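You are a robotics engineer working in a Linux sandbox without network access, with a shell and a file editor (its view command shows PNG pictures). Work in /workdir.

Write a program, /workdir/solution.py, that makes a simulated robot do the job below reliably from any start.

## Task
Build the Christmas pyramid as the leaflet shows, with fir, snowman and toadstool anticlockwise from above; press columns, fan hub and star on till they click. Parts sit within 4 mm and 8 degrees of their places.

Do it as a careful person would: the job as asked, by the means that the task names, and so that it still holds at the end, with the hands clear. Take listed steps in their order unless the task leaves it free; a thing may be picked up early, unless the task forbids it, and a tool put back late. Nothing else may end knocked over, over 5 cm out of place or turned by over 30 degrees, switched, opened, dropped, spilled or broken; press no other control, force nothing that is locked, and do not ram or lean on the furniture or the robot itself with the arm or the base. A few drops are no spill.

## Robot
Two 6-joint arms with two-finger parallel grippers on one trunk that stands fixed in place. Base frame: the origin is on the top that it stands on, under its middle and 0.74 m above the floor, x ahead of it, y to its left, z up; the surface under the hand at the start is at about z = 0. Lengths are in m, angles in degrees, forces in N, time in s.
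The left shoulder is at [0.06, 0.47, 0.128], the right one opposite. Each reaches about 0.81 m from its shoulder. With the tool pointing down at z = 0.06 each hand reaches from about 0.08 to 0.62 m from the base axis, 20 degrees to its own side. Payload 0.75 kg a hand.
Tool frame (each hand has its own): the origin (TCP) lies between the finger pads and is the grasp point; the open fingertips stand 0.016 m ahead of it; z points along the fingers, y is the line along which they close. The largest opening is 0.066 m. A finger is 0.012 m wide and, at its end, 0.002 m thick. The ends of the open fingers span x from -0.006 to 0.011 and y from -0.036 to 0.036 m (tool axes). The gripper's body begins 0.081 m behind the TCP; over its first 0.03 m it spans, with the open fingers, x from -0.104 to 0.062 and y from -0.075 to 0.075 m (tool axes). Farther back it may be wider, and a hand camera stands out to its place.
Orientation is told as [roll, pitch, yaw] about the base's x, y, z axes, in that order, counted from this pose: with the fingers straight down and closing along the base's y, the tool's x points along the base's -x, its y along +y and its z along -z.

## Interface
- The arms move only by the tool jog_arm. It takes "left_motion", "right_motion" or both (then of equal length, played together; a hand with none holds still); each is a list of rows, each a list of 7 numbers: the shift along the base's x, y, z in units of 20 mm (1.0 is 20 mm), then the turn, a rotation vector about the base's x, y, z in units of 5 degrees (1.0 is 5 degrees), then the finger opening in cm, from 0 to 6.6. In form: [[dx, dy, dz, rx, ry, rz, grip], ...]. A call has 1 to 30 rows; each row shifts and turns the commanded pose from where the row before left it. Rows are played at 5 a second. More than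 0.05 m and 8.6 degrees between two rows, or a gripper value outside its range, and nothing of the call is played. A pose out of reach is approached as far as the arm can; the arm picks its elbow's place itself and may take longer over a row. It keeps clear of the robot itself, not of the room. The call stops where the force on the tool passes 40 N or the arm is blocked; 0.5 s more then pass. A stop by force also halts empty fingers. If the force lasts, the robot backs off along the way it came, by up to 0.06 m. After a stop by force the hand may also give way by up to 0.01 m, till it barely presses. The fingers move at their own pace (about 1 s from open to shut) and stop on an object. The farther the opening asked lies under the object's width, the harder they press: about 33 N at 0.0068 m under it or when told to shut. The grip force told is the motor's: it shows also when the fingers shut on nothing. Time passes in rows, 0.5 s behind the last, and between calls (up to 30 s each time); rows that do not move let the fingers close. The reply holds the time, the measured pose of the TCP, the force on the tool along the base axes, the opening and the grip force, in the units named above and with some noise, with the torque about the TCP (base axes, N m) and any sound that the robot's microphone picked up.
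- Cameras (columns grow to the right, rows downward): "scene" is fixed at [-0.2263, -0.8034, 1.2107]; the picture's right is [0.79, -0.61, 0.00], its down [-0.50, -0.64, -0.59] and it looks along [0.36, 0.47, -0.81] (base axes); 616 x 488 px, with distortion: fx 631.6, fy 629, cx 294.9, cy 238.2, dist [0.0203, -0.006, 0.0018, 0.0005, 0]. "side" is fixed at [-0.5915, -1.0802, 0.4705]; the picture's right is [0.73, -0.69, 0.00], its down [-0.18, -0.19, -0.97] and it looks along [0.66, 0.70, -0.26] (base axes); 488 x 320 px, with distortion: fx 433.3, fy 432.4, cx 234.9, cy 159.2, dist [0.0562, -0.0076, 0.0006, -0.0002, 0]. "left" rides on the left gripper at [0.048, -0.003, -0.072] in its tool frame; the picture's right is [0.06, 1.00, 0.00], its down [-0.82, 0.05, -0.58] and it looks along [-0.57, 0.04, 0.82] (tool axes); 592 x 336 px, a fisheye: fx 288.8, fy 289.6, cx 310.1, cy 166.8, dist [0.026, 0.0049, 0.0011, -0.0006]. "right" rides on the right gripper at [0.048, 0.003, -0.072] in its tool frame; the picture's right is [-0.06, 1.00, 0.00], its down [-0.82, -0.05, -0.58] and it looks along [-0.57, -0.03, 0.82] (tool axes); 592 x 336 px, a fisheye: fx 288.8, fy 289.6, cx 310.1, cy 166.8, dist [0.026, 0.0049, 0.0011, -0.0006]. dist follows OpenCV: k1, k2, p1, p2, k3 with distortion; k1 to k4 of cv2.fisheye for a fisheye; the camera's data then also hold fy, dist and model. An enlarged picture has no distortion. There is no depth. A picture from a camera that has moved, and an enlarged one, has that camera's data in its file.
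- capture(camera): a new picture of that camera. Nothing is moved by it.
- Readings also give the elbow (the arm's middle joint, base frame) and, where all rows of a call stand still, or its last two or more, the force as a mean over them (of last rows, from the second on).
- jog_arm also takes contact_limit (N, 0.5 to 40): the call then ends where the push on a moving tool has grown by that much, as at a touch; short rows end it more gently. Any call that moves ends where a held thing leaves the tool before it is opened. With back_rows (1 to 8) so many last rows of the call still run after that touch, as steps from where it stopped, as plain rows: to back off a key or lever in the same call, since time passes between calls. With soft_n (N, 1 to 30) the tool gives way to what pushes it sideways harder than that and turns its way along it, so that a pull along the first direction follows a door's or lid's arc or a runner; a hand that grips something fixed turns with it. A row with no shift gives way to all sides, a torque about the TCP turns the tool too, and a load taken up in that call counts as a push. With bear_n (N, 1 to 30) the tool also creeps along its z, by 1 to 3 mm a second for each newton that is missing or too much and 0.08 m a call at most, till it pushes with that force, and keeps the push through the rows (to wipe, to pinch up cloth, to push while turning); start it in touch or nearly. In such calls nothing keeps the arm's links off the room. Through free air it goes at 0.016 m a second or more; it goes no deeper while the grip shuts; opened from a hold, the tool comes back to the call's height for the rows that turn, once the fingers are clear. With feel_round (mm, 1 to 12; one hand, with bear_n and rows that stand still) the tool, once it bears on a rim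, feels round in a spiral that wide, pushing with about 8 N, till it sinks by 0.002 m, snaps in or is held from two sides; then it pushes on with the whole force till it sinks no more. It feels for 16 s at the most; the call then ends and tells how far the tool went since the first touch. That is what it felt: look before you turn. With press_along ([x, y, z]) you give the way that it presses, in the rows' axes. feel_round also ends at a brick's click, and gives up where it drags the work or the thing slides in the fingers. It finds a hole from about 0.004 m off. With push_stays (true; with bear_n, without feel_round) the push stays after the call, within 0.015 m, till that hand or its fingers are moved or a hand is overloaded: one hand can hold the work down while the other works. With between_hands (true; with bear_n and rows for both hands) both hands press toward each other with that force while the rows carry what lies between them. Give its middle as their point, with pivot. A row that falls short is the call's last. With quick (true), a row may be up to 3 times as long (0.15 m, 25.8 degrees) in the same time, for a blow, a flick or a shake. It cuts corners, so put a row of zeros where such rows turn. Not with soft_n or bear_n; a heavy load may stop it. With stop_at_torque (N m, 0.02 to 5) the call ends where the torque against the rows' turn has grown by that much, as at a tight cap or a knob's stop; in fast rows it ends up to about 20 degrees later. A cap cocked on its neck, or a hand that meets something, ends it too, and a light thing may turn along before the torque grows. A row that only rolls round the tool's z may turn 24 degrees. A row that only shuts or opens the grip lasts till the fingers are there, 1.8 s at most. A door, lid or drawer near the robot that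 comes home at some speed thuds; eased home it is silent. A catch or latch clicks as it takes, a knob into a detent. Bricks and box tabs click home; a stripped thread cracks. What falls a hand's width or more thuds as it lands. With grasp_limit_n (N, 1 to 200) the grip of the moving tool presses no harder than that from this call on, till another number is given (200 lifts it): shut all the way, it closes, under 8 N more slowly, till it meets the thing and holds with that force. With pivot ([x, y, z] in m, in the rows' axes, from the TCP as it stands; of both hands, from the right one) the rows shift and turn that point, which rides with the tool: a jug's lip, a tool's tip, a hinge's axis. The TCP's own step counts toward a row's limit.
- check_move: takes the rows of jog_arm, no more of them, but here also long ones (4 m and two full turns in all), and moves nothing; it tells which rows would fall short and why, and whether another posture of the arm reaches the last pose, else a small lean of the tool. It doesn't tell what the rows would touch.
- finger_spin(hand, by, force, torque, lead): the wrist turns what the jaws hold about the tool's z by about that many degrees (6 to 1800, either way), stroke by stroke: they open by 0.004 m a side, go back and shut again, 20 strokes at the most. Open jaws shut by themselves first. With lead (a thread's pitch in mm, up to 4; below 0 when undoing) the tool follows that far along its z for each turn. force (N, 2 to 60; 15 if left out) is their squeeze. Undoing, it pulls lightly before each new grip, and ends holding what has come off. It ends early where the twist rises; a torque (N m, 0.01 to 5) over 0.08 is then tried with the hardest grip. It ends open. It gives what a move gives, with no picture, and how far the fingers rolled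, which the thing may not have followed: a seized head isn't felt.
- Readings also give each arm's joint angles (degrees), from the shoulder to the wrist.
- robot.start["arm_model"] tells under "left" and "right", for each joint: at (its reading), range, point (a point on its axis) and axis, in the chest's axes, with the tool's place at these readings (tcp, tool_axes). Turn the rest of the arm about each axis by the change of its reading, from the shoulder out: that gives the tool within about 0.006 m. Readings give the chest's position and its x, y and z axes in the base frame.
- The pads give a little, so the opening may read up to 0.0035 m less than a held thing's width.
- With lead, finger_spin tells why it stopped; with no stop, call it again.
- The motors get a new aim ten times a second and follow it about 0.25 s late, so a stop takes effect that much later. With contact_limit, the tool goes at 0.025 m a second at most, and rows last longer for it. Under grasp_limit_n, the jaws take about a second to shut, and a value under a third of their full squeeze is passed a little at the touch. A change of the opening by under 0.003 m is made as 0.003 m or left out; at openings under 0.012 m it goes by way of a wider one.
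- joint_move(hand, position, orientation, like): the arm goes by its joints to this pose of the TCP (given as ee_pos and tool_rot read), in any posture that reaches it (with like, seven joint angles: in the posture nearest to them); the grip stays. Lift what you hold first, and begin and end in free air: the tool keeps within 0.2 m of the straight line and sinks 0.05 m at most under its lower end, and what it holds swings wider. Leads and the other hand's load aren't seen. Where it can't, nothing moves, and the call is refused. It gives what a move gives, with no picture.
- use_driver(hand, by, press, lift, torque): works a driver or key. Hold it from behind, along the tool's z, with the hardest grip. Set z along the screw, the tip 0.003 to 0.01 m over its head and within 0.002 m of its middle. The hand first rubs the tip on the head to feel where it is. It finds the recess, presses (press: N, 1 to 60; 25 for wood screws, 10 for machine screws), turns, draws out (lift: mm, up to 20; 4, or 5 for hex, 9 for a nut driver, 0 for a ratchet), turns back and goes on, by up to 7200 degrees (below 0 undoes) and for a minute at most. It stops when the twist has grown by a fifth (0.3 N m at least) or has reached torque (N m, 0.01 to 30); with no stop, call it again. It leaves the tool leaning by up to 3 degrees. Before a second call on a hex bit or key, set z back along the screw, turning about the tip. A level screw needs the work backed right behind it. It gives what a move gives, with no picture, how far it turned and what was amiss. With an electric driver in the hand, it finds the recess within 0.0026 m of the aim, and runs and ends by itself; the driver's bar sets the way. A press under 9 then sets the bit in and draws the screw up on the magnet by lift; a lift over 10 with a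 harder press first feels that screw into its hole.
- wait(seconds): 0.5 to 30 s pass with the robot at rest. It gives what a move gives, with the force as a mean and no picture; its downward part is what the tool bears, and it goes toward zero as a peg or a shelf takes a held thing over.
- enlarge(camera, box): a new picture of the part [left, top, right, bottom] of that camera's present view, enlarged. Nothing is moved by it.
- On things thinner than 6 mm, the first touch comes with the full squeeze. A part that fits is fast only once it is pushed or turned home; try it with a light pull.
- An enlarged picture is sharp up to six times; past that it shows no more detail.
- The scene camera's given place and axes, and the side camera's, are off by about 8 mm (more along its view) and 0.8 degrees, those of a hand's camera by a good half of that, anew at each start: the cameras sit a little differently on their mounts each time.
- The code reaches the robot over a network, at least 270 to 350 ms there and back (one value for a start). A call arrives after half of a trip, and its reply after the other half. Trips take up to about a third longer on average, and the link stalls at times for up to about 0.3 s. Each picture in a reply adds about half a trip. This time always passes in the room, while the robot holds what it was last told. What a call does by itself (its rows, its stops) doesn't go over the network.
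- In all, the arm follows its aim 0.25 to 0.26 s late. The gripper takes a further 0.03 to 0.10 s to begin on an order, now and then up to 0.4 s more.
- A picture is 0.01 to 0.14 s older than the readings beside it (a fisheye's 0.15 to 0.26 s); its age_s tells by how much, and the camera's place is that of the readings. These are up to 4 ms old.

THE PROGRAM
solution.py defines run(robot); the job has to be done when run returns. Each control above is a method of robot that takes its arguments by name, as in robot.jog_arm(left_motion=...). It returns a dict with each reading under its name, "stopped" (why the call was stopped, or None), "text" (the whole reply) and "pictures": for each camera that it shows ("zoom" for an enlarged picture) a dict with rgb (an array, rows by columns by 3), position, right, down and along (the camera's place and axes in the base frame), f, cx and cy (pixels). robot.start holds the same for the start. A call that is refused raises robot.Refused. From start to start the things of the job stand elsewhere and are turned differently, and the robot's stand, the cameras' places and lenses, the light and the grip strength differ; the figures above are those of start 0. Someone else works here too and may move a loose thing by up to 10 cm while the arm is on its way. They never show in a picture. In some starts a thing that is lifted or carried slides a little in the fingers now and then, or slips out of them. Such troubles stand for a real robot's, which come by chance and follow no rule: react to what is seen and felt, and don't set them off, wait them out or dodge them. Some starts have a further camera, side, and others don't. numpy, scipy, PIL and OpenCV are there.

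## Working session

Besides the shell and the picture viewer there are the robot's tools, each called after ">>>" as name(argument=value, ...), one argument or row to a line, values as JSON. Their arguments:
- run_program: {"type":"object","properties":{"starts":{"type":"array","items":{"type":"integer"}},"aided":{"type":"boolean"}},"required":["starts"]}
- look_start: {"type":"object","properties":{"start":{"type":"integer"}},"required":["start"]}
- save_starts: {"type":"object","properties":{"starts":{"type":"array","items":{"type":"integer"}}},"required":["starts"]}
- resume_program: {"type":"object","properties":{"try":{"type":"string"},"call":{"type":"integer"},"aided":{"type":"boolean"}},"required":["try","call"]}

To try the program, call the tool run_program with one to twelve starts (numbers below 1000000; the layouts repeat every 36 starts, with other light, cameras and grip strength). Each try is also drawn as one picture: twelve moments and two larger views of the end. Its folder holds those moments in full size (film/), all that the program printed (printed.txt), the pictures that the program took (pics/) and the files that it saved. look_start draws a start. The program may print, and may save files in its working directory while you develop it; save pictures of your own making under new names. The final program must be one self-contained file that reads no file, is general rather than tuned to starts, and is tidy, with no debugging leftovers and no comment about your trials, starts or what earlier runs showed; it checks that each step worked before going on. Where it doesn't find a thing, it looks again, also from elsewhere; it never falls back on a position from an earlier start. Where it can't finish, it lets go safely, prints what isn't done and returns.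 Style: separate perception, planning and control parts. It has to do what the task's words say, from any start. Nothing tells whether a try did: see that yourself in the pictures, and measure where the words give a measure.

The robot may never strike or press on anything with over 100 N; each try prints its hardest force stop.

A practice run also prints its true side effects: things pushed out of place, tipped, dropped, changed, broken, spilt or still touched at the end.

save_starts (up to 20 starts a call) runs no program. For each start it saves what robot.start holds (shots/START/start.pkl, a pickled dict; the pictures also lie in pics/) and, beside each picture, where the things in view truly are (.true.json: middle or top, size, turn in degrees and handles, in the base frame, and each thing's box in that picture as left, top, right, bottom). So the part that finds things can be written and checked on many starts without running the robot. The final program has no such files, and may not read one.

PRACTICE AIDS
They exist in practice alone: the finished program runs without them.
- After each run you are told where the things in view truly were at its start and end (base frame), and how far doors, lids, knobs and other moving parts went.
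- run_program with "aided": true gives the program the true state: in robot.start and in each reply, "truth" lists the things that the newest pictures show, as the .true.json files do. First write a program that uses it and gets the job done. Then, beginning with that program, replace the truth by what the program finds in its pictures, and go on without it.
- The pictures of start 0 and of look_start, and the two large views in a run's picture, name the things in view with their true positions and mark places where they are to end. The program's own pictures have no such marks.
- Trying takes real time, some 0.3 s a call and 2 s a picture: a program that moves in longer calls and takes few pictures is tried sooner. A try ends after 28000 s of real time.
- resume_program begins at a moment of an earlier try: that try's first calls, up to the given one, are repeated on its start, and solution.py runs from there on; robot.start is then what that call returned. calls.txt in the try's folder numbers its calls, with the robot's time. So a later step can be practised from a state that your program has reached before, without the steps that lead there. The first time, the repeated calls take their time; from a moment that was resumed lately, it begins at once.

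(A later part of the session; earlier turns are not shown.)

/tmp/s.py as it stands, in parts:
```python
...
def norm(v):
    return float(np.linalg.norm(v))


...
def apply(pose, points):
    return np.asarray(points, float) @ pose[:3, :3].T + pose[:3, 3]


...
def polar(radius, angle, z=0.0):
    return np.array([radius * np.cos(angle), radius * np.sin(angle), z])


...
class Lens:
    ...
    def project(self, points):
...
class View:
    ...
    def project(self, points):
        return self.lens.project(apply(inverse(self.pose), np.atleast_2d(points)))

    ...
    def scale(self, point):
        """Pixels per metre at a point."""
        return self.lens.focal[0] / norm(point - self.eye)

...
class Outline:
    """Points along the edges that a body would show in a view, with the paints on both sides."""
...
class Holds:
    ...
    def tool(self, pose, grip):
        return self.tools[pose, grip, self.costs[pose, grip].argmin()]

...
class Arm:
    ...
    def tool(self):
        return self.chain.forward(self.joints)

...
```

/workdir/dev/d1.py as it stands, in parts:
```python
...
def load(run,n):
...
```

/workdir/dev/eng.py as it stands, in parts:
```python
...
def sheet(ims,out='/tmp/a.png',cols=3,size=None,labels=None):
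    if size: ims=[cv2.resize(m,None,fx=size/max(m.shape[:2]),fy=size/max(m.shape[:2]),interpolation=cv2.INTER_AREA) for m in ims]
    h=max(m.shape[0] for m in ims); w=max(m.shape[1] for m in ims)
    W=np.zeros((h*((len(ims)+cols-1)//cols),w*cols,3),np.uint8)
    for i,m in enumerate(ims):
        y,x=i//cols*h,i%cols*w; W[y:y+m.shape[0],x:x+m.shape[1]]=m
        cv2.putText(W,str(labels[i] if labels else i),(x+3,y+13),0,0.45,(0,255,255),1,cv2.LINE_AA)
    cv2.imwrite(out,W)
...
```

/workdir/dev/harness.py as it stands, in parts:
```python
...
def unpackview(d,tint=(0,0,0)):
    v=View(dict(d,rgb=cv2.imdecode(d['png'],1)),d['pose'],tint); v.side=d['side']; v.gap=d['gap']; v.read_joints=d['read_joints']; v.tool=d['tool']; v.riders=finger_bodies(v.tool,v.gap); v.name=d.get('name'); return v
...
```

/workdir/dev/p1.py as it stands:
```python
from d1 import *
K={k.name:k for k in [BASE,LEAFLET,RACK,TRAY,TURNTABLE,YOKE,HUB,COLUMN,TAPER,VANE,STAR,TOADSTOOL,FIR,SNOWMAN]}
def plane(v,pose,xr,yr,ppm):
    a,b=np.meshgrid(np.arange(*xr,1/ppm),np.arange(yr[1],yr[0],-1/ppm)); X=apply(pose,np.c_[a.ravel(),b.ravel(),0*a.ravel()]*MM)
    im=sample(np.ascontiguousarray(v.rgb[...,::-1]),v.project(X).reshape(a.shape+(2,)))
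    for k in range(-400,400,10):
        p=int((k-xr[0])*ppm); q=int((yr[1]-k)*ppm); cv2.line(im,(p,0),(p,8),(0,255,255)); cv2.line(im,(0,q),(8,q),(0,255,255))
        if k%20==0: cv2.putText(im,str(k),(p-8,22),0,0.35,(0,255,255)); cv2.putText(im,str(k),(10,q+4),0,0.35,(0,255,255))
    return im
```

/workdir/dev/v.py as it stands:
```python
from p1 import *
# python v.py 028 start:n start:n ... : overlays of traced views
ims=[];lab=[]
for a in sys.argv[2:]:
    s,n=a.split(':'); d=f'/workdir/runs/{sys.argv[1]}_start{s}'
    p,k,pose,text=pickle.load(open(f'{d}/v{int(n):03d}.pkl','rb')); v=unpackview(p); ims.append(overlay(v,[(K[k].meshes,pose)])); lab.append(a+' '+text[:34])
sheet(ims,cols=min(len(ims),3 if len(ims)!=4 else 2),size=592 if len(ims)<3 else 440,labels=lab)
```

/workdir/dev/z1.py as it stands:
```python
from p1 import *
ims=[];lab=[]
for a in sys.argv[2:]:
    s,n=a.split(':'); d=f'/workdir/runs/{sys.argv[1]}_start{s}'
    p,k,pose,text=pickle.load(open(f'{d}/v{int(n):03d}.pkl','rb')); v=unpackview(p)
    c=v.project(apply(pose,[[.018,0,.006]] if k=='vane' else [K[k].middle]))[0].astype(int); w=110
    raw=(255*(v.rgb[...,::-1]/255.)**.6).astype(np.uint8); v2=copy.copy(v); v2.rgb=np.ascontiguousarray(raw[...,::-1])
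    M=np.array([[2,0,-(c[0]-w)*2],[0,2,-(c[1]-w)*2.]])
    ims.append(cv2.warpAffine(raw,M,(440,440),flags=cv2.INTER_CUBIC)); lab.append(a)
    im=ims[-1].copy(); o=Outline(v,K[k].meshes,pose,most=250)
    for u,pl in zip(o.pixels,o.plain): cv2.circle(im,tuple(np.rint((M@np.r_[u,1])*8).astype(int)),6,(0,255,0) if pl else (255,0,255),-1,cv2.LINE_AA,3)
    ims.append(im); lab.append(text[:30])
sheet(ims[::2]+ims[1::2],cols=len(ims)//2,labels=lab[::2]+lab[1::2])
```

```bash
cd /workdir/dev; python3 v.py 032 46:143 46:144 46:183 46:124 49:139 49:141; grep -v checkpoint ../runs/032_start49/trace.txt | awk '$1>=1376 && $1<1520' | grep -v -E "gap|whole"| cut -c1-130; grep -n "vane" ../runs/032_start49/trace.txt | awk '$2>=540 && $2<600' | cut -c1-150
```

```text
 1376 confirm hub q0.72 n479 [-0.2  0.1  0.1  0.  -0.  -0. ] [111]
 1376 occupant vane q0.85 n244 [-0.3  0.   1.   1.7  0.6  0.1] [112]
 1376 == vane r tilt30v pt[15.0, 0.0, 7.0] c1.1 e63  at [ 190.6 -248.8   24.7]
 1385 see vane q0.84 0.84 n330 [ 0.5  1.6 -3.2 -4.3 -1.5 -0.7] [113]
 1390 land [-0.5  2.3 -0.3] j[-0.1 -0.2 -0.   0.5 -0.4  0.1]
 1395 land [ 1.5 -0.   0.4] j[-0.2  0.  -0.2 -0.1  0.1  0.2]
 1395 see vane q0.76 0.75 n693 [-0.8 -4.  -6.5 -2.4 -0.8  1.5] [114]
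 1395 pad miss [1.2 0.4 7.4]
 1400 land [0.  1.7 0.6] j[-0.2 -0.3 -0.1  0.5 -0.3 -0.2]
 1400 see vane q0.70 0.58 n725 [-0.  -0.1 -0.1  0.1 -0.1 -0. ] [115]
 1400 pad miss [-0.6 -0.8  1.7]
 1415 see vane q0.48 0.47 n234 [ 0.7  0.7  0.1 -0.7  0.  -0.9] [116]
 1415 spin hub q0.21 n112 -> [(6, 0.21), (0, 0.21)]
 1415 confirm hub q0.65 n374 [-0.1 -0.1  0.1 -0.   0.   0. ] [117]
 1420 land [-0.2  0.7 -0.4] j[-0.1  0.6 -1.   0.4  0.9  0.3]
 1422 sink to 11.5: at 16.0 off [0.3 1.5] F[3.4, 8.2, 3.8] 
 1424  bear: at 15.6 F[-6.3, -9.1, -3.2] 
 1427 see vane q0.51 0.51 n233 [ 0.1  0.2 -0.2 -0.4 -0.3 -0.5] [118]
 1427 spin hub q0.00 n0 -> [(-6, 0.0), (0, 0.0)]
 1427 confirm hub q0.63 n362 [-0.2 -0.2  0.3 -0.   0.  -0.1] [119]
 1431 land [-1.   0.8 -1.9] j[ 0.   0.7 -1.   0.2  1.1  0.4]
 1435 land [ 0.1 -1.5  0.4] j[-0.1 -0.2  0.2  0.2  0.2 -0.1]
 1438 land [-0.4  1.4  1.7] j[ 0.1  0.1 -0.4  0.1  0.2  0.2]
 1442 land [-0.8  1.1  0.8] j[ 0.1  0.1 -0.3  0.   0.1  0. ]
 1445 land [0.2 0.5 1. ] j[-0.  -0.1  0.1  0.1 -0.2 -0.2]
 1448 sink to 11.5: at 15.3 off [-1.6  0.5] F[0.4, 1.1, 1.8] 
 1450  bear: at 15.7 F[-2.0, -2.8, 0.3] 
 1452 see vane q0.53 0.54 n233 [-0.   0.  -0.2 -0.2 -0.6 -0.3] [120]
 1452 spin hub q0.00 n0 -> [(6, 0.0), (0, 0.0)]
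 1452 confirm hub q0.62 n377 [-0.2 -0.2  0.2 -0.   0.  -0.1] [121]
 1457 land [-1.4  1.4  1.3] j[ 0.1  0.5 -1.3  0.2  1.1  0.6]
 1460 land [-0.2 -0.4 -1.7] j[-0.1  0.2 -0.1  0.2  0.2 -0.1]
 1462 sink to 11.5: at 15.2 off [0.8 1.8] F[3.3, 5.8, 4.4] 
 1464  bear: at 15.3 F[-2.7, -5.1, 0.7] 
 1467 see vane q0.56 0.56 n235 [-0.5 -0.9  0.7 -0.8 -0.3 -0.5] [122]
 1467 spin hub q0.00 n0 -> [(-6, 0.0), (0, 0.0)]
 1467 confirm hub q0.65 n359 [-0.2 -0.2  0.2 -0.   0.   0. ] [123]
 1471 land [ 0.3  0.3 -0.5] j[-0.1  0.5 -0.8  0.1  0.8  0.5]
 1474 sink to 11.5: at 16.1 off [-0.8 -1.9] F[3.6, 5.4, 3.3] 
 1476  bear: at 16.3 F[-5.6, -7.9, -1.2] 
 1478 see vane q0.55 0.54 n233 [-0.1 -0.2  0.2 -0.6 -0.4 -0.3] [124]
 1478 spin hub q0.00 n0 -> [(-6, 0.32), (0, 0.0)]
 1478 confirm hub q0.67 n358 [-0.1 -0.1  0.3 -0.   0.  -0.1] [125]
 1483 land [-0.1  0.2 -0.2] j[-0.1  0.6 -1.2  0.4  1.2  0.3]
 1485 sink to 11.5: at 15.4 off [ 0.4 -0.1] F[4.2, 7.1, 3.2] 
 1487  bear: at 16.0 F[-5.2, -7.5, -2.0] 
 1490 see vane q0.56 0.56 n234 [ 0.1  0.  -0.1 -0.3 -0.5 -0.2] [126]
 1490 spin hub q0.00 n0 -> [(-6, 0.25), (0, 0.0)]
 1490 confirm hub q0.65 n354 [-0.1 -0.1  0.2 -0.   0.   0. ] [127]
 1494 land [-0.5  0.4 -0.3] j[-0.2  0.5 -0.8  0.7  0.9  0.2]
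 1497 sink to 11.5: at 16.2 off [-0.7  0.8] F[1.9, 1.6, 2.2] 
 1499  bear: at 16.4 F[-6.1, -7.9, -2.2] 
 1501 see vane q0.55 0.55 n234 [ 0.1  0.1 -0.  -0.3 -0.6  0.1] [128]
 1501 spin hub q0.00 n0 -> [(6, 0.0), (0, 0.0)]
 1501 confirm hub q0.66 n352 [-0.1 -0.1  0.2 -0.   0.   0. ] [129]
 1506 land [-2.   1.2 -1.6] j[ 0.1  0.6 -0.9  0.3  1.   0.4]
 1509 land [ 0.1 -0.8 -1.1] j[-0.2  0.2 -0.2  0.3  0.4  0. ]
 1512 sink to 11.5: at 15.9 off [0.5 1.9] F[-0.3, -1.0, 1.1] 
 1514  bear: at 15.2 F[-4.5, -6.8, -2.2] 
 1516 !! the vane does not go into its place | None
118:  546 == vane r tilt20v pt[10.0, 0.0, 8.0] c1.8 e111 stop at [198.7 103.7  15.8]
119:  563 see vane q0.71 0.71 n297 [-2.2  0.4  1.3  0.2  0.1  0.9] [35]
121:  568 see vane q0.62 0.64 n670 [-0.4  0.3 -1.2  0.7  0.2  0.1] [36]
126:  584 see vane q0.78 0.78 n211 [ 0.6 -0.3  0.8 -0.5  0.2  0.2] [37]
```

View /tmp/a.png

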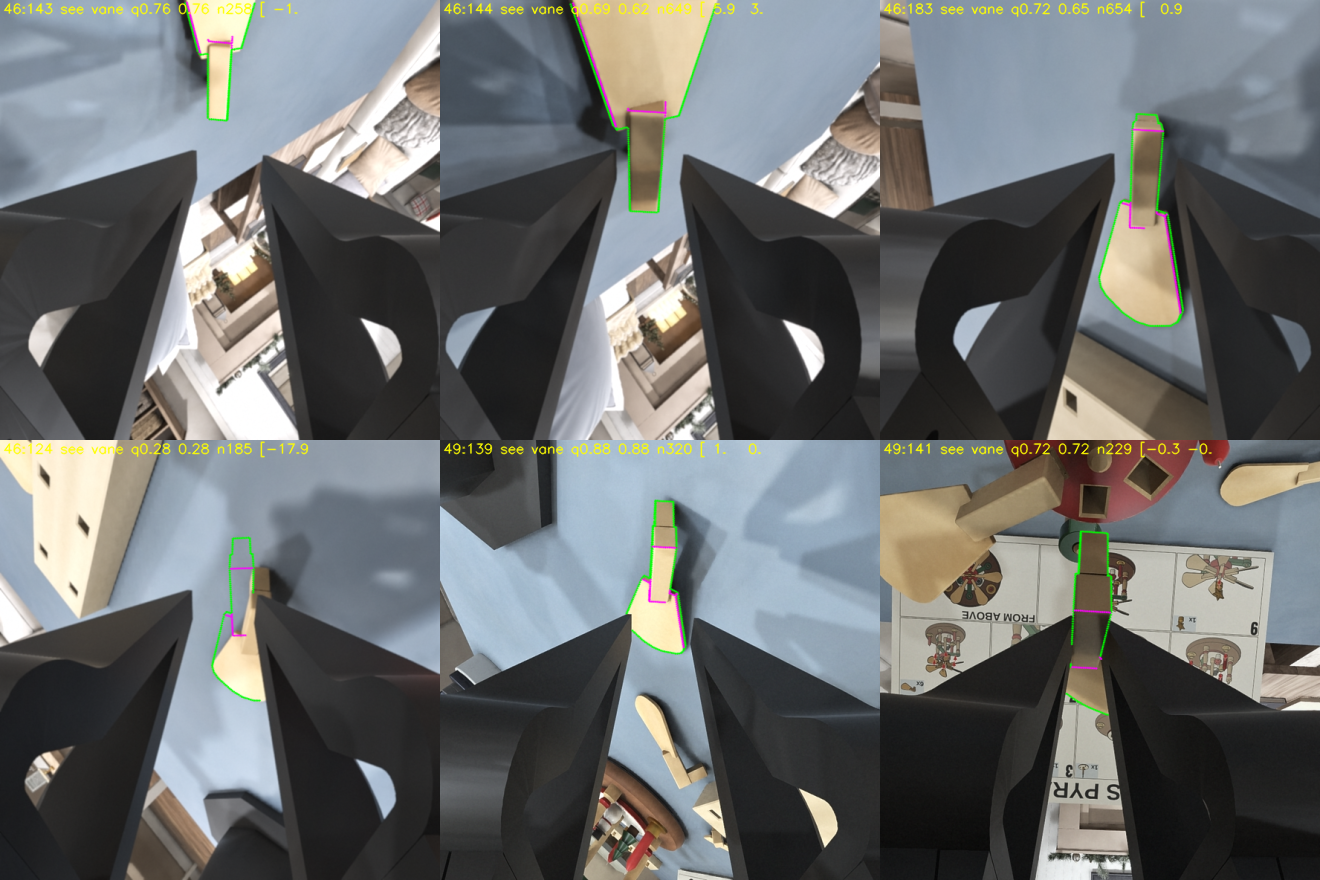

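```bash
cd /workdir/dev; for k in 46 47 49 50; do awk '/== /{p=($3=="star")} p' ../runs/032_start$k/trace.txt | grep -E "==|see star|pad|gap|!!" | sed -E 's/ +/ /g; s/force.*//' | cut -c1-90 | awk -v k=$k '/==/{printf "\n%s:",k} {$1=""; printf "%s |",$0}'; done; echo; timeout 200 python3 q2.py $(cd ../runs; ls 032_start45/cp*.pkl | sort -V | tail -1 | sed 's/.pkl//')
```

```text
46: == star l tilt90^ pt[0.0, 0.0, 22.0] c7.5 e136 stop at [436.2 211.3 11.1] | see star q0.70 0.70 n342 [ 1.2 0.1 -3.8 -4.7 6.3 0.9] [32] | see star q0.54 0.39 n769 [ 0.2 0.2 -1.6 -2.4 2.8 0. ] [33] | pad miss [ 0.1 -1.4 1.8] | gap 20.6 of 22.2 | gap 20.6 of 22.2 | gap 20.4 of 22.2 | see star q0.62 0.62 n350 [ 1.6 5. 0.1 0.6 1. -10.6] [34] |
46: == star l tilt50^ pt[0.0, 0.0, 22.0] c3.1 e106 at [117. 268.2 10.7] | see star q0.64 0.63 n302 [-5.3 0.3 -0.6 -3.2 3.8 0.4] [189] | see star q0.58 0.56 n702 [ 1. -0.4 0.3 -0.4 -0.6 0.2] [190] | pad miss [-0.1 -0.7 0.3] | gap 20.8 of 22.2 | gap 20.8 of 22.2 | gap 20.8 of 22.2 | see star q0.75 0.75 n376 [-1.6 -0.9 0.1 0.1 -0. -0.6] [191] |
47: == star l tilt60v pt[0.0, 0.0, 22.0] c3.7 e78 at [190.8 196.8 10.1] | see star q0.79 0.78 n283 [-0.5 -0.1 -0.2 -3.7 2.2 0.8] [178] | see star q0.78 0.76 n650 [-0.1 -0. -0.2 -3.1 -1.7 0.7] [179] | pad miss [0.6 0.3 1.1] | gap 0.0 of 22.2 | !! the star is not between the fingers | None |
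47: == star l tilt50^ pt[0.0, 0.0, 22.0] c3.2 e102 at [186.2 196.1 10.2] | see star q0.63 0.65 n301 [-1.3 -2.5 0.4 -7. 1. 1.3] [183] | see star q0.61 0.62 n707 [ 0.7 -0. 0.2 -0.1 -0.4 0. ] [184] | pad miss [-0.2 0. 0.1] | gap 0.0 of 22.2 | !! the star is not between the fingers | None |
47: == star l tilt70^ pt[0.0, 0.0, 22.0] c7.6 e65 at [180.9 189.5 10.7] | see star q0.65 0.65 n309 [-1. -2. -0.8 4.7 4.1 -0.7] [188] | see star q0.63 0.61 n713 [-0.1 -0.2 -0.2 0. -0. 0.1] [189] | pad miss [-0.5 -0.9 1. ] | gap 0.0 of 22.2 | !! the star is not between the fingers | None |
47: == star l tilt50^ pt[0.0, 0.0, 22.0] c10.5 e103 at [177. 193.4 10.9] | see star q0.64 0.64 n297 [-1.9 -2.2 0.1 -7.2 -1. 1.2] [193] | see star q0.63 0.64 n699 [ 0.4 -0.2 -0.1 -0.1 -0.2 0. ] [194] | pad miss [-0.7 0.5 0.9] | gap 19.4 of 22.2 | !! the left arm was stopped: stopped in row 5 (left hand): the held thing left the t |
49: == star l tilt90^ pt[0.0, 0.0, 22.0] c7.4 e120 stop at [195.4 224. 10.9] | see star q0.78 0.78 n315 [ 1.1 0. -2.8 -1.7 1.5 0.8] [38] | see star q0.71 0.68 n742 [ 0.2 0.2 -1. -0.1 -0.3 -0. ] [39] | pad miss [0.6 0.1 1.9] | gap 20.5 of 22.2 | !! the left arm was stopped: stopped in row 4 (left hand): the held thing left the to |
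49: == star r tilt60v pt[0.0, 0.0, 22.0] c9.9 e132 stop at [197.3 225.7 11. ] | see star q0.65 0.65 n331 [-3. 1.9 -0. 0.8 2.1 0.9] [45] | see star q0.60 0.57 n727 [ 0.1 -1.4 0.7 -1.1 -0.2 -0.1] [46] | pad miss [ 0.3 1. -1.9] | gap 20.8 of 22.2 | gap 20.8 of 22.2 | gap 20.8 of 22.2 | see star q0.65 0.64 n373 [-1.7 2.5 1.1 -0.1 1.8 -1.4] [47] |
49: == star r tilt60^ pt[0.0, 0.0, 22.0] c4.4 e66 at [ 243. -406.7 11.2] | see star q0.61 0.61 n334 [-1. 1.1 -2.2 -0.9 1.4 0. ] [208] | see star q0.54 0.55 n724 [ 0.1 -0.8 0.2 -0.7 -0.4 0. ] [209] | pad miss [-0.5 0.7 -0.4] | gap 20.1 of 22.2 | gap 20.1 of 22.2 | gap 20.1 of 22.2 | see star q0.82 0.81 n368 [ 1.3 1.2 -3.1 2.9 -6.5 -5.2] [210] |
50: == star l tilt110v pt[0.0, 0.0, 7.0] c14.4 e151 stop at [461.7 83.9 10.9] | see star q0.70 0.72 n324 [ 0.9 -0. -1.5 -1.8 0.1 -0. ] [32] | see star q0.67 0.65 n750 [ 0.3 0.5 -0.7 -0.6 -0.3 -0.2] [33] | pad miss [ 1. -0.1 -0.5] | gap 16.9 of 17.8 | gap 16.9 of 17.8 | gap 16.9 of 17.8 | see star q0.64 0.65 n337 [-0.2 0.6 1.1 -4.7 -0.7 1.6] [34] |
50: == star l tilt50^ pt[0.0, 0.0, 22.0] c4.2 e103 at [173.7 356.8 10.9] | see star q0.72 0.72 n307 [ -3.1 0.7 -0.8 -11.2 -0.4 0.6] [142] | see star q0.64 0.60 n709 [ 0.8 -0.2 0.3 -0.1 -0.5 0. ] [143] | pad miss [-1. -0.3 0.3] | gap 18.2 of 22.2 | !! the left arm was stopped: stopped in row 4 (left hand): the held thing left the t |
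50: == star l tilt60v pt[0.0, 0.0, 22.0] c4.3 e104 at [169.3 350.3 11. ] | see star q0.69 0.68 n299 [-0.7 0.9 -1.4 -2.7 2.8 0.6] [147] | see star q0.71 0.76 n659 [-0.6 0.1 -1.2 -4.7 -3.4 0.8] [148] | pad miss [0.1 0.8 1.8] | gap 20.3 of 22.2 | !! the left arm was stopped: stopped in row 7 (left hand): the held thing left the t |
50: == star l tilt90v pt[0.0, 0.0, 8.0] c8.9 e120 stop at [172.1 345.3 11. ] | see star q0.68 0.69 n338 [-0.7 -0.6 -0.9 -1.4 -1. 0.7] [152] | see star q0.55 0.47 n735 [-0. -0.2 -0.7 0.5 -1. -0.1] [153] | pad miss [ 0.5 -0.8 1.4] | gap 16.9 of 17.9 | gap 16.9 of 17.9 | gap 16.9 of 17.9 | see star q0.49 0.50 n366 [-1.2 0.1 0. -2.1 3.8 -0.4] [154] |
50: == star l tilt60^ pt[0.0, 0.0, 22.0] c4.7 e82 at [255.3 247.8 10.9] | see star q0.64 0.63 n337 [ 0.7 1.4 -1.4 -10.8 3.5 1.3] [155] | see star q0.61 0.60 n735 [ 0.2 -0.3 0. -0.2 -0.4 -0. ] [156] | pad miss [-0.2 -0.9 0.2] | gap 0.0 of 22.2 | !! the star is not between the fingers | None |
50: == star l tilt90^ pt[0.0, 0.0, 22.0] c9.1 e119 stop at [251.2 247.1 13.5] | see star q0.64 0.65 n331 [ 0.2 1.4 -3.4 -0.2 -2.9 0.5] [160] | see star q0.57 0.53 n754 [-0.3 -0.2 -2.2 -0.9 -0.7 0.2] [161] | pad miss [-0.3 1.6 3.2] | see star q0.56 0.50 n749 [ 0.2 -0. 0.7 -0. 0.4 -0.1] [162] | pad miss [-0.6 -0.4 -0.1] | gap 20.3 of 22.2 | gap 20.3 of 22.2 | gap 20.3 of 22.2 | see star q0.43 0.51 n349 [ 3.1 -0.3 -3.3 7.2 -1.5 11.7] [163] |
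50: == star l tilt50^ pt[0.0, 0.0, 22.0] c6.5 e103 at [268.5 196.2 10.9] | see star q0.68 0.69 n317 [-0.9 -2.3 -0.9 -1.2 -2. 0.3] [164] | see star q0.65 0.66 n723 [ 0.3 0.1 -0.1 0.3 -0.2 -0. ] [165] | pad miss [-0.4 -0.9 -1.3] | gap 20.8 of 22.2 | gap 20.8 of 22.2 | gap 20.8 of 22.2 | see star q0.78 0.78 n391 [-1.1 -0.3 -0.6 0.3 -0.2 -2.5] [166] |
endings 0.06284856796264648
[0, 0, 0, 0, 0, 0, 0, 0, 0, 0, 0, 0]
 end left (np.int64(196), 103, [(0.6, 0, 22), (0.6, 0, 23), (0.6, 1, 22), (0.6, 1, 23), (0.6, 11, 22), (0.6, 11, 23), (0.7, 0, 21), (0.7, 2, 22), (0.7, 10, 22), (0.8, 1, 21), (0.8, 2, 23), (0.8, 3, 22)])
 end right (np.int64(172), 78, [(0.6, 7, 22), (0.6, 8, 22), (0.7, 6, 22), (0.7, 8, 21), (0.7, 9, 22), (0.8, 7, 21), (0.8, 9, 21), (0.8, 10, 22), (0.9, 6, 21), (0.9, 8, 20), (1.0, 7, 20), (1.0, 10, 21)])
```

View /tmp/a.png

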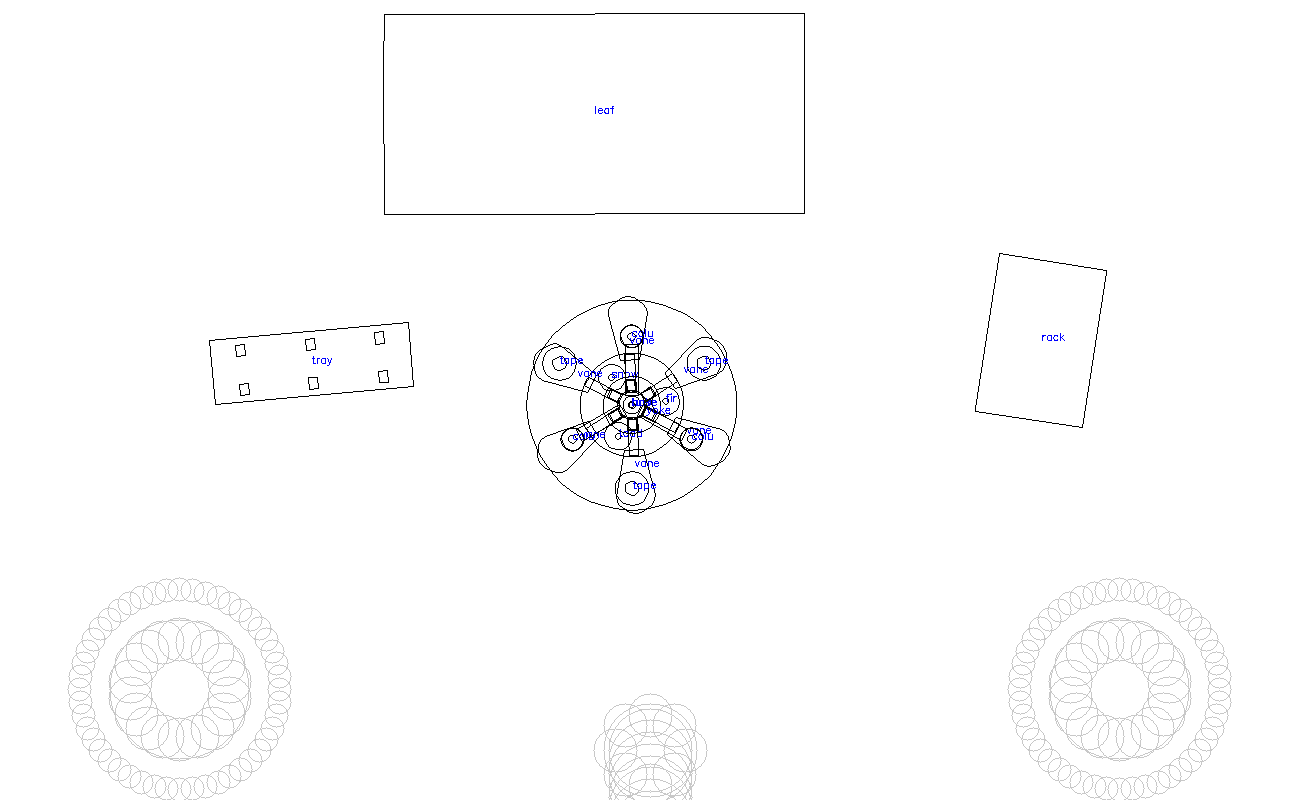

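```bash
cd /workdir/dev; grep stock ../runs/032_start45/trace.txt | cut -c1-400 | sed -E "s/\('([a-z]{3})[a-z]*', 0\.([0-9]+)\)/\1\2/g" | head -8; ls ../runs/032_start45/ | grep stock; cat l5.py p1.py; python3 l5.py 032_start45/stock4; cp /tmp/a.png /tmp/b.png; python3 z1.py 032 47:179 47:184 47:194 50:143 46:191 2>&1 | tail -1
```

```text
  192 stock [rac74, tra7, tur82, yok92, hub66, col81, col78, col76, tap98, tap94, tap92, van85, van89, van85, van84, van82, van81, sta59, toa81, fir89, sno88] missing []
 1597 stock [rac83, tra73] missing ['star']
 1665 stock [rac94, tra81] missing ['star']
 1725 stock [rac92, tra77] missing ['star']
 1811 stock [tra71, rac72, sta53] missing []
 1893 stock [tra7, rac59, sta58] missing []
 1977 stock [tra66, rac75] missing ['star']
 2039 stock [tra6, rac63] missing ['star']
stock1.pkl
stock10.pkl
stock11.pkl
stock12.pkl
stock13.pkl
stock2.pkl
stock3.pkl
stock4.pkl
stock5.pkl
stock6.pkl
stock7.pkl
stock8.pkl
stock9.pkl
from harness import *
vs=[unpackview(d) for d in pickle.load(open(f'/workdir/runs/{sys.argv[1]}.pkl','rb'))]
sheet([np.ascontiguousarray(v.rgb[...,::-1]) for v in vs],cols=5,size=270,labels=[f'{i} {v.side}' for i,v in enumerate(vs)])
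from d1 import *
K={k.name:k for k in [BASE,LEAFLET,RACK,TRAY,TURNTABLE,YOKE,HUB,COLUMN,TAPER,VANE,STAR,TOADSTOOL,FIR,SNOWMAN]}
def plane(v,pose,xr,yr,ppm):
    a,b=np.meshgrid(np.arange(*xr,1/ppm),np.arange(yr[1],yr[0],-1/ppm)); X=apply(pose,np.c_[a.ravel(),b.ravel(),0*a.ravel()]*MM)
    im=sample(np.ascontiguousarray(v.rgb[...,::-1]),v.project(X).reshape(a.shape+(2,)))
    for k in range(-400,400,10):
        p=int((k-xr[0])*ppm); q=int((yr[1]-k)*ppm); cv2.line(im,(p,0),(p,8),(0,255,255)); cv2.line(im,(0,q),(8,q),(0,255,255))
        if k%20==0: cv2.putText(im,str(k),(p-8,22),0,0.35,(0,255,255)); cv2.putText(im,str(k),(10,q+4),0,0.35,(0,255,255))
    return im
```

View /tmp/b.png

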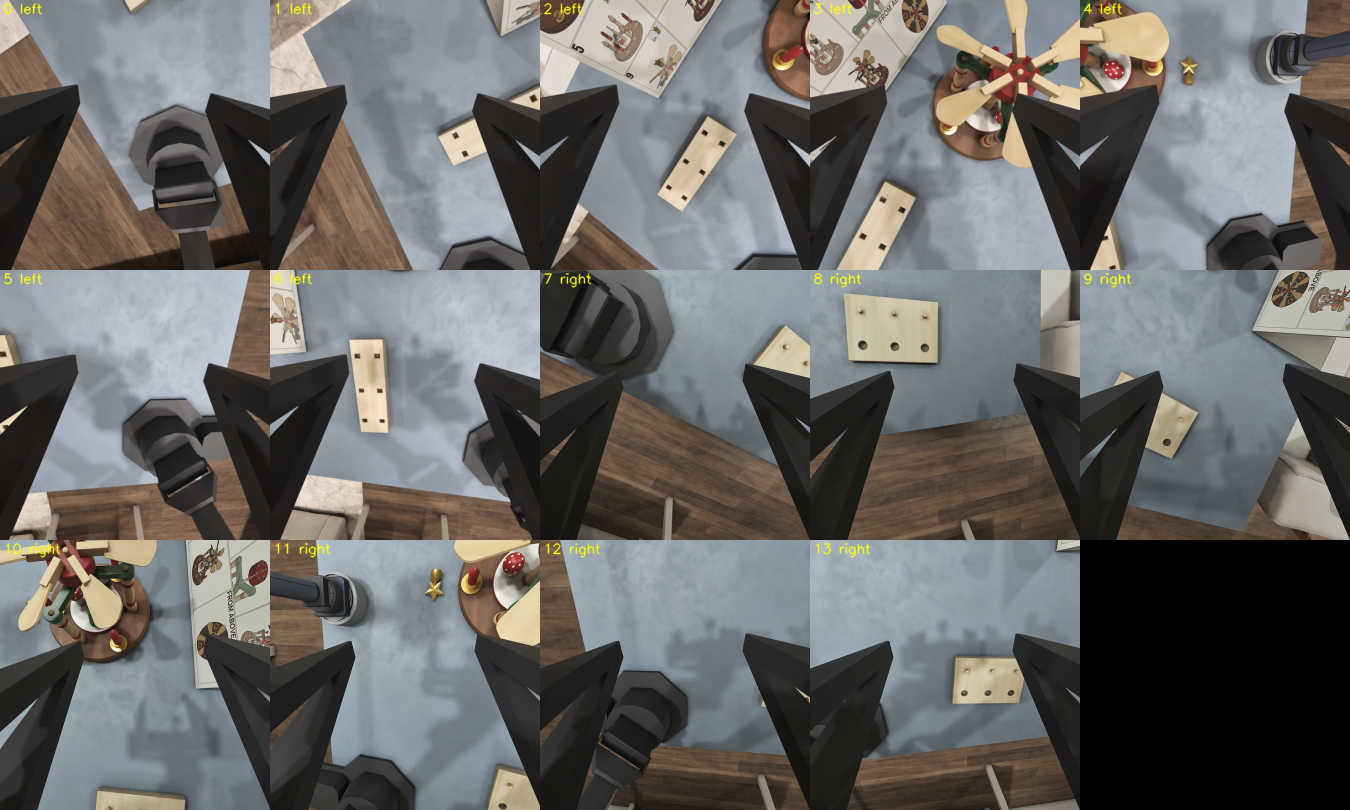

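View /tmp/a.png

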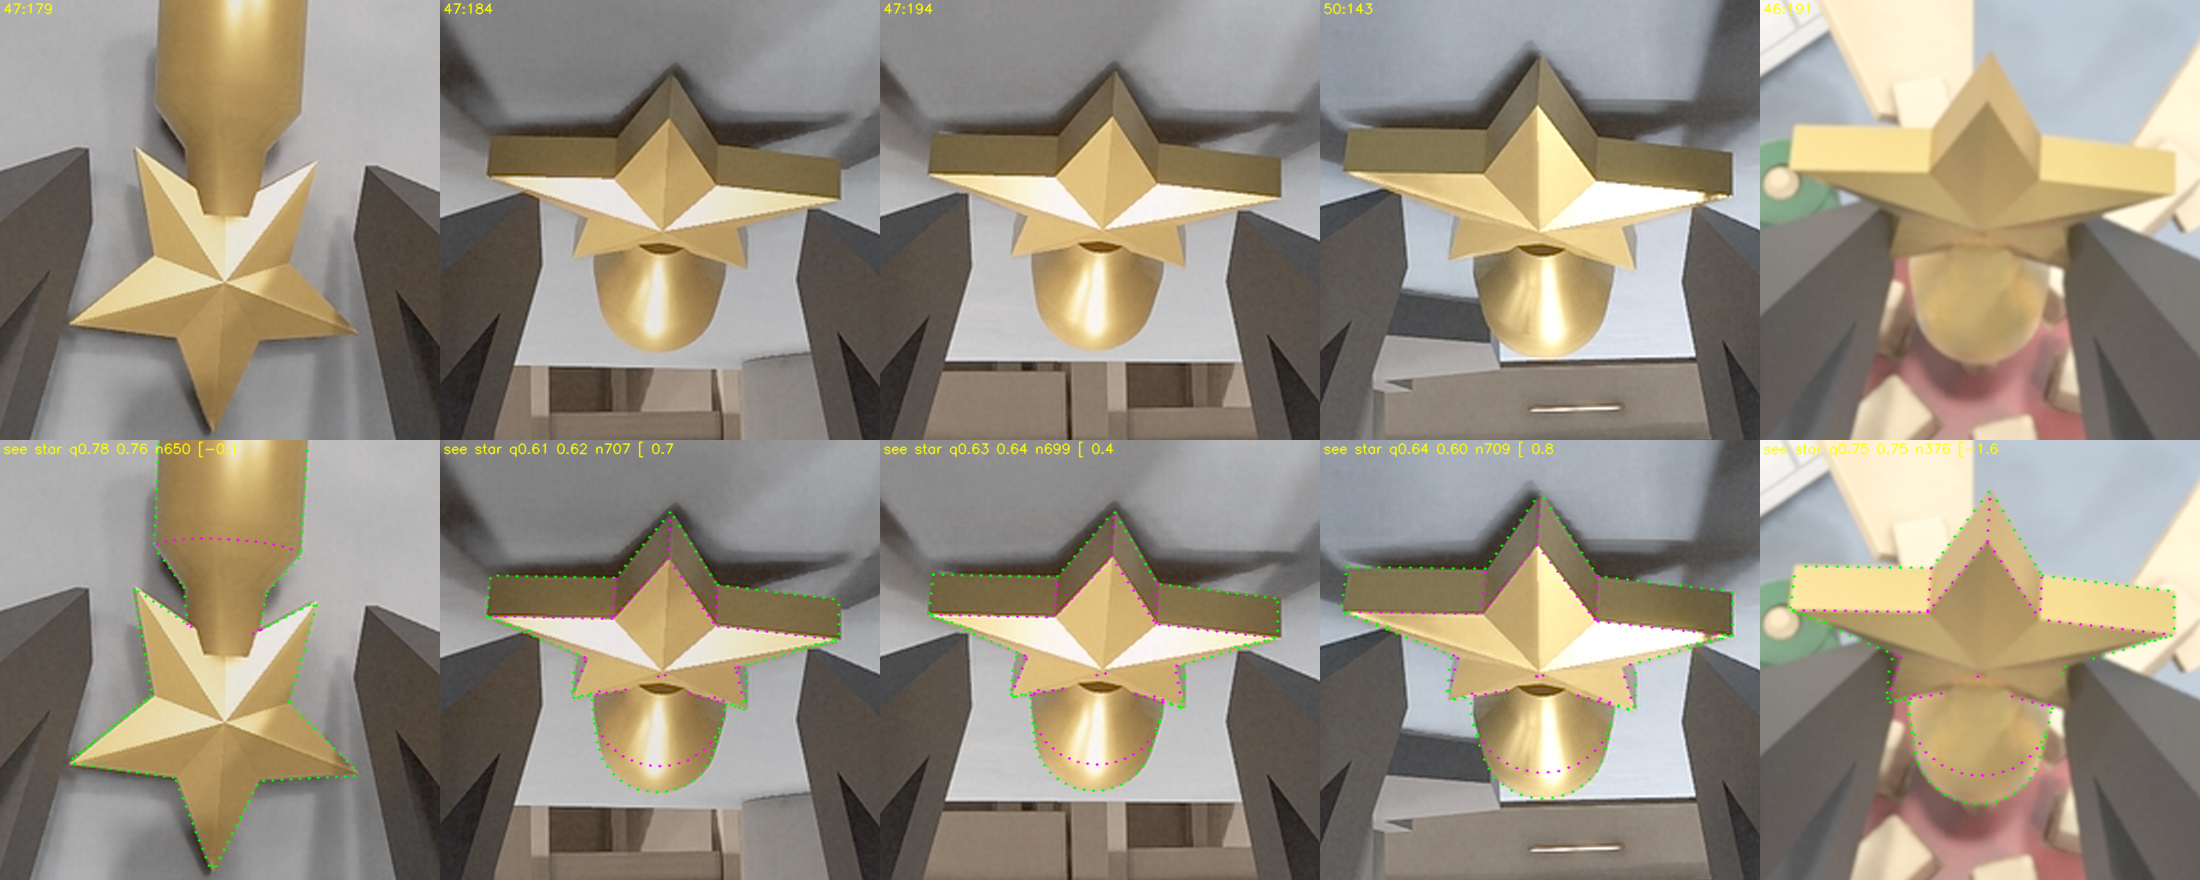

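```bash
cd /workdir/dev; awk '$1>=1836 && $1<1990' ../runs/032_start49/trace.txt | grep -E "see|confirm|bear" | cut -c1-100 | head -12; awk '$1>=1440 && $1<1500' ../runs/032_start53/trace.txt | grep -E "see|confirm|bear" | cut -c1-100 | head -0; python3 v.py 032 49:116 49:117 49:115 49:172 49:173 47:24
```

```text
 1836 confirm hub q0.72 n390 [ 0.3  0.1  0.1  0.  -0.   0.4] [160]
 1846 see vane q0.83 0.83 n268 [ 1.6  0.6  0.1 -0.1  0.4  0.7] [161]
 1851 see vane q0.74 0.68 n677 [-0.9 -0.4 -1.4 -0.3  0.2  0.2] [162]
 1867 see vane q0.65 0.64 n235 [-0.   1.2 -0.6 -1.8 -0.5 -0.4] [163]
 1867 confirm hub q0.61 n273 [ 0.4 -1.   1.   0.   0.  -1. ] [164]
 1876  bear: at 17.5 F[-2.2, -4.0, 0.5] 
 1878 see vane q0.72 0.73 n231 [ 0.2 -0.7  0.2 -0.8 -0.2 -1.1] [165]
 1878 confirm hub q0.69 n285 [ 0.5 -0.8  0.8  0.   0.  -0.7] [166]
 1891  bear: at 19.9 F[1.8, 3.0, 3.1] 
 1893 see vane q0.73 0.73 n230 [ 0.  -0.1  0.2 -0.  -0.   0.1] [167]
 1893 confirm hub q0.67 n273 [ 0.4 -1.   1.   0.   0.  -0.8] [168]
 1906  bear: at 16.8 F[3.6, 4.3, 4.4] 
```

View /tmp/a.png

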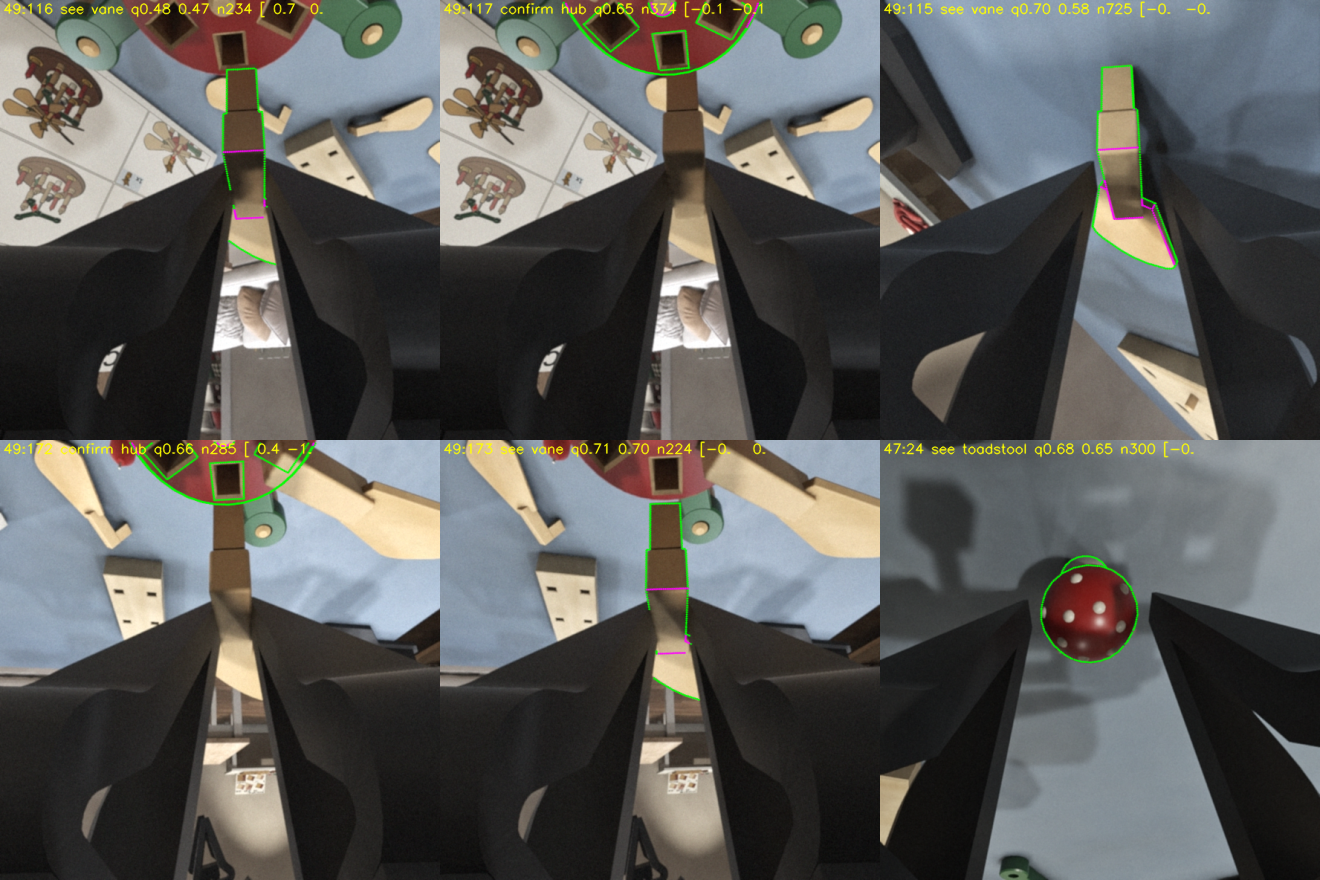

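```bash
cd /workdir; sed -n '/^class Outline/,$p' src/40_vision.py
```

```text
class Outline:
    """Points along the edges that a body would show in a view, with the paints on both sides."""

    def __init__(self, view, meshes, pose, scenery=(), most=450):
        eye = apply(inverse(pose), view.eye)
        ends = np.vstack([mesh.verts[mesh.visible_edges(eye)] for mesh in meshes])
        tips = view.project(apply(pose, ends.reshape(-1, 3))).reshape(-1, 2, 2)
        span = np.clip(tips, -30, view.lens.size + 30)
        length = np.linalg.norm(tips[:, 1] - tips[:, 0], axis=1)
        length *= np.all(np.abs(span[:, 1] - span[:, 0]) + (span[:, 0] == tips[:, 0]) > 0, 1)
        total = np.cumsum(np.minimum(length, 900))
        spacing = max(2.5, total[-1] / most / 1.5)
        marks = np.arange(spacing / 2, total[-1], spacing)
        edge = np.searchsorted(total, marks)
        share = ((total[edge] - marks) / np.minimum(length[edge], 900))[:, None]
        points = ends[edge, 0] * share + ends[edge, 1] * (1 - share)
        world = apply(pose, points)
        pixels = view.project(world)
        along = unit(view.project(apply(pose, points + 1e-4 * unit(ends[edge, 1] - ends[edge, 0]))) - pixels)
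        across = np.c_[-along[:, 1], along[:, 0]]
        bodies = [(meshes, pose)] + list(scenery) + view.riders
        probes = np.vstack([pixels, pixels - 1.6 * across, pixels + 1.6 * across])
        depth, paint, normal, owner = (np.stack(np.split(x, 3)) for x in view.cast(probes, bodies))
        keep = view.lens.shows(pixels, 3) & (depth[0] > np.linalg.norm(world - view.eye, axis=1) - 0.6 * MM)
        keep &= (owner[1] == 0) | (owner[2] == 0)
        self.step = np.abs(depth[1] - depth[2]) > 3 * MM + 8 / view.scale(pose[:3, 3])
        keep &= (paint[1] != paint[2]) | self.step | (np.sum(normal[1] * normal[2], 1) < 0.8)
        self.view, self.step, self.source = view, self.step[keep], (edge[keep], share[keep])
        self.points, self.pixels, self.across = points[keep], pixels[keep], across[keep]
        self.paint, self.own = paint[1:, keep], owner[1:, keep] == 0
        self.plain = self.paint[0] != self.paint[1]

    def __len__(self):
        return len(self.points)

    def _suits(self, pixels, side):
        """Likeness of the pixels (one row a point) to the paint expected on that side."""
        x, y = np.moveaxis(np.clip(np.rint(pixels), 0, self.view.lens.size - 1).astype(int), -1, 0)
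        value = likeness_table(self.view.tint)[self.paint[side][:, None], self.view.shade[y, x]]
        floor = np.where(self.own[side], 0.04, 0.2)[:, None]
        return floor + (1 - floor) * value

    def find_edges(self, reach):
        """Offsets and merits of the likeliest picture edges on the normal of each point."""
        offsets = np.arange(-reach - 2, reach + 3.0)
        line = self.pixels[:, None] + self.across[:, None] * offsets[:, None]
        along = np.c_[self.across[:, 1], -self.across[:, 0]][:, None]
        tone = sum(sample(self.view.tone, line + k * along) for k in (-1.3, 0, 1.3)) / 3000
        weights = np.where(self.plain[:, None], [1.0, 1.0, 0.6], [0.3, 0.3, 1.0])[:, None]
        slope = np.linalg.norm((tone[:, 2:] - tone[:, :-2]) * weights, axis=2)
        before, here, after = slope[:, :-2], slope[:, 1:-1], slope[:, 2:]
        peak = (here >= before) & (here > after)
        place = offsets[2:-2] + 0.5 * (after - before) / np.maximum(2 * here - before - after, 1e-6) * peak
        spots = self.pixels[:, None] + self.across[:, None] * place[..., None]
        merit = peak * here ** 2 / (here ** 2 + 0.07 ** 2) * self.view.lens.shows(spots, 2)
        merit *= self._suits(spots - 2.5 * self.across[:, None], 0) * self._suits(spots + 2.5 * self.across[:, None], 1)
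        best = np.argsort(-merit, 1)[:, :8]
        return np.take_along_axis(place, best, 1), np.take_along_axis(merit, best, 1)

    def best_shift(self, reach):
        """The shift in the picture that suits the paints best, and its score."""
        step = max(1.0, reach / 16)
        grid = np.arange(-reach, reach + 0.1, step)
        shifts = np.stack(np.meshgrid(grid, grid), -1).reshape(-1, 2)
        score = np.zeros(len(shifts))
        spots = self.pixels[:, None] + shifts
        for depth in (0.8 * step + 1, 2 * step + 2):
            offset = depth * self.across[:, None]
            score += (self._suits(spots - offset, 0) * self._suits(spots + offset, 1))[self.plain].sum(0)
        score *= (1 - 0.1 * np.sum(shifts ** 2, 1) / reach ** 2) / (2 * max(self.plain.sum(), 1))
        return shifts[score.argmax()], score.max()

    def misfit(self, pose):
        """Offset of each point along its normal at another pose, and its rate with a twist."""
        world = apply(pose, self.points)
        pixels = self.view.project(world)
        rate = np.stack([np.sum((self.view.project(world + 1e-5 * axis) - pixels) * self.across, 1)
                         for axis in np.eye(3)], 1) / 1e-5
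        return np.sum((pixels - self.pixels) * self.across, 1), np.c_[rate, np.cross(world - pose[:3, 3], rate)]


def spread(shift, tilt, spin=None, rise=None):
    """Information matrix of a pose that is known within these limits (m, degrees)."""
    sigma = [shift, shift, shift if rise is None else rise, tilt * DEG, tilt * DEG,
             (tilt if spin is None else spin) * DEG]
    return np.diag(1 / np.square(sigma))


def spread_about(pose, pivot, shifts, turns):
    """The same for limits that hold along and about the axes of another frame."""
    axes = pivot[:3, :3].T
    rates = np.block([[axes, -axes @ skew(pivot[:3, 3] - pose[:3, 3])], [np.zeros((3, 3)), axes]])
    return rates.T @ np.diag(np.r_[shifts, np.multiply(turns, DEG)] ** -2.0) @ rates


Fit = namedtuple("Fit", "pose information quality count")
NO_FIT = Fit(None, np.zeros((6, 6)), 0.0, 0)


def fit_body(views, meshes, guess, prior, scenery=(), reach=3 * MM, start=None, most=450):
    """Refine the pose of a body till its edges lie on those of the pictures."""
    pose = guess if start is None else start
    for sharpen in (1, 0.35, 0):
        tracks = []
        for view in views:
            outline = Outline(view, meshes, pose, scenery, most)
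            if len(outline) >= 8:
                scale = view.scale(apply(pose, outline.points.mean(0)))
                width = float(np.clip(sharpen * reach * scale, 3, 60))
                tracks.append((outline, width, 0.7 + 0.07 * MM * scale, *outline.find_edges(int(width) + 2)))
        if not tracks:
            return NO_FIT
        for narrow in (0.6, 0.5, 0.4, 0.3, 0.25, 0.2, 0.2):
            information, pull, hits = np.zeros((6, 6)), np.zeros(6), []
            for outline, width, blur, places, merits in tracks:
                offset, rate = outline.misfit(pose)
                sigma = max(narrow * width, blur)
                errors = places - offset[:, None]
                votes = merits * np.exp(-0.5 * (errors / sigma) ** 2)
                weight = 1 / (votes.sum(1) + 0.12) / (4 * sigma ** 2)
                information += rate.T @ (rate * (weight * votes.sum(1))[:, None])
                pull += rate.T @ (weight * (votes * errors).sum(1))
                hit = (merits * np.exp(-0.5 * (errors / (1.5 * blur)) ** 2)).max(1)
                hits.append(np.c_[np.minimum(hit / 0.4, 1), np.where(outline.plain, 1, 0.25)])
            pose = nudged(pose, np.linalg.solve(information + prior, pull - prior @ twist_between(guess, pose)))
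    hits = np.vstack(hits)
    return Fit(pose, information, float(np.average(hits[:, 0], weights=hits[:, 1])), len(hits))


def slide_to_match(view, meshes, pose, reach, scenery=(), level=False):
    """Shift a pose across the line of sight (or on its level) to where the paints suit best."""
    outline = Outline(view, meshes, pose, scenery, most=160)
    if outline.plain.sum() < 8:
        return pose, 0.0
    middle = apply(pose, outline.points.mean(0))
    shift, score = outline.best_shift(max(3.0, reach * view.scale(middle)))
    pixel = view.project(middle) + shift
    moved = view.on_level(pixel, middle[2]) if level else view.eye + view.rays(pixel) * norm(middle - view.eye)
    return shifted(pose, moved[0] - middle), score
```

```bash
cd /workdir/dev; cat > z2.py <<'EOF'
from p1 import *
ims=[];lab=[]
for a in sys.argv[2:]:
    s,n=a.split(':'); d=f'/workdir/runs/{sys.argv[1]}_start{s}'
    p,k,pose,text=pickle.load(open(f'{d}/v{int(n):03d}.pkl','rb')); v=unpackview(p)
    socks=[apply(pose,polar(.0193,i*60*DEG,.021)) for i in range(6)]; c=v.project(min(socks,key=lambda x:norm(x-v.tool[:3,3]))[None])[0].astype(int); w=110
    raw=(255*(v.rgb[...,::-1]/255.)**.6).astype(np.uint8)
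    M=np.array([[3,0,-(c[0]-w)*3],[0,3,-(c[1]-w*.6)*3.]])
    im=cv2.warpAffine(raw,M,(660,440),flags=cv2.INTER_CUBIC); o=Outline(v,K[k].meshes,pose,most=250)
    for u,pl in zip(o.pixels,o.plain): cv2.circle(im,tuple(np.rint((M@np.r_[u,1])*8).astype(int)),7,(0,255,0) if pl else (255,0,255),-1,cv2.LINE_AA,3)
    ims.append(im); lab.append(a+f' {v.scale(socks[0])/1e3:.1f}px/mm')
sheet(ims,cols=2,labels=lab)
EOF
grep -n "confirm hub" ../runs/032_start45/trace.txt | awk '$2>1372' | head -3; grep -n "confirm hub" ../runs/032_start53/trace.txt | awk '$2>1340' | head -2;  python3 z2.py 032 49:117 49:125 49:166 49:172
```

```text
468: 1397 confirm hub q0.88 n304 [ 0.1 -0.  -0.1 -0.  -0.  -0. ] [126]
477: 1415 confirm hub q0.92 n291 [ 0.1 -0.1 -0.5 -0.  -0.  -0.2] [128]
485: 1430 confirm hub q0.90 n299 [ 0.  -0.1 -0.2 -0.  -0.  -0.2] [130]
434: 1363 confirm hub q0.70 n153 [-0.  -0.2 -0.1  0.   0.   0.8] [119]
445: 1389 confirm hub q0.71 n143 [-0.1 -0.   0.   0.   0.   0.4] [121]
```

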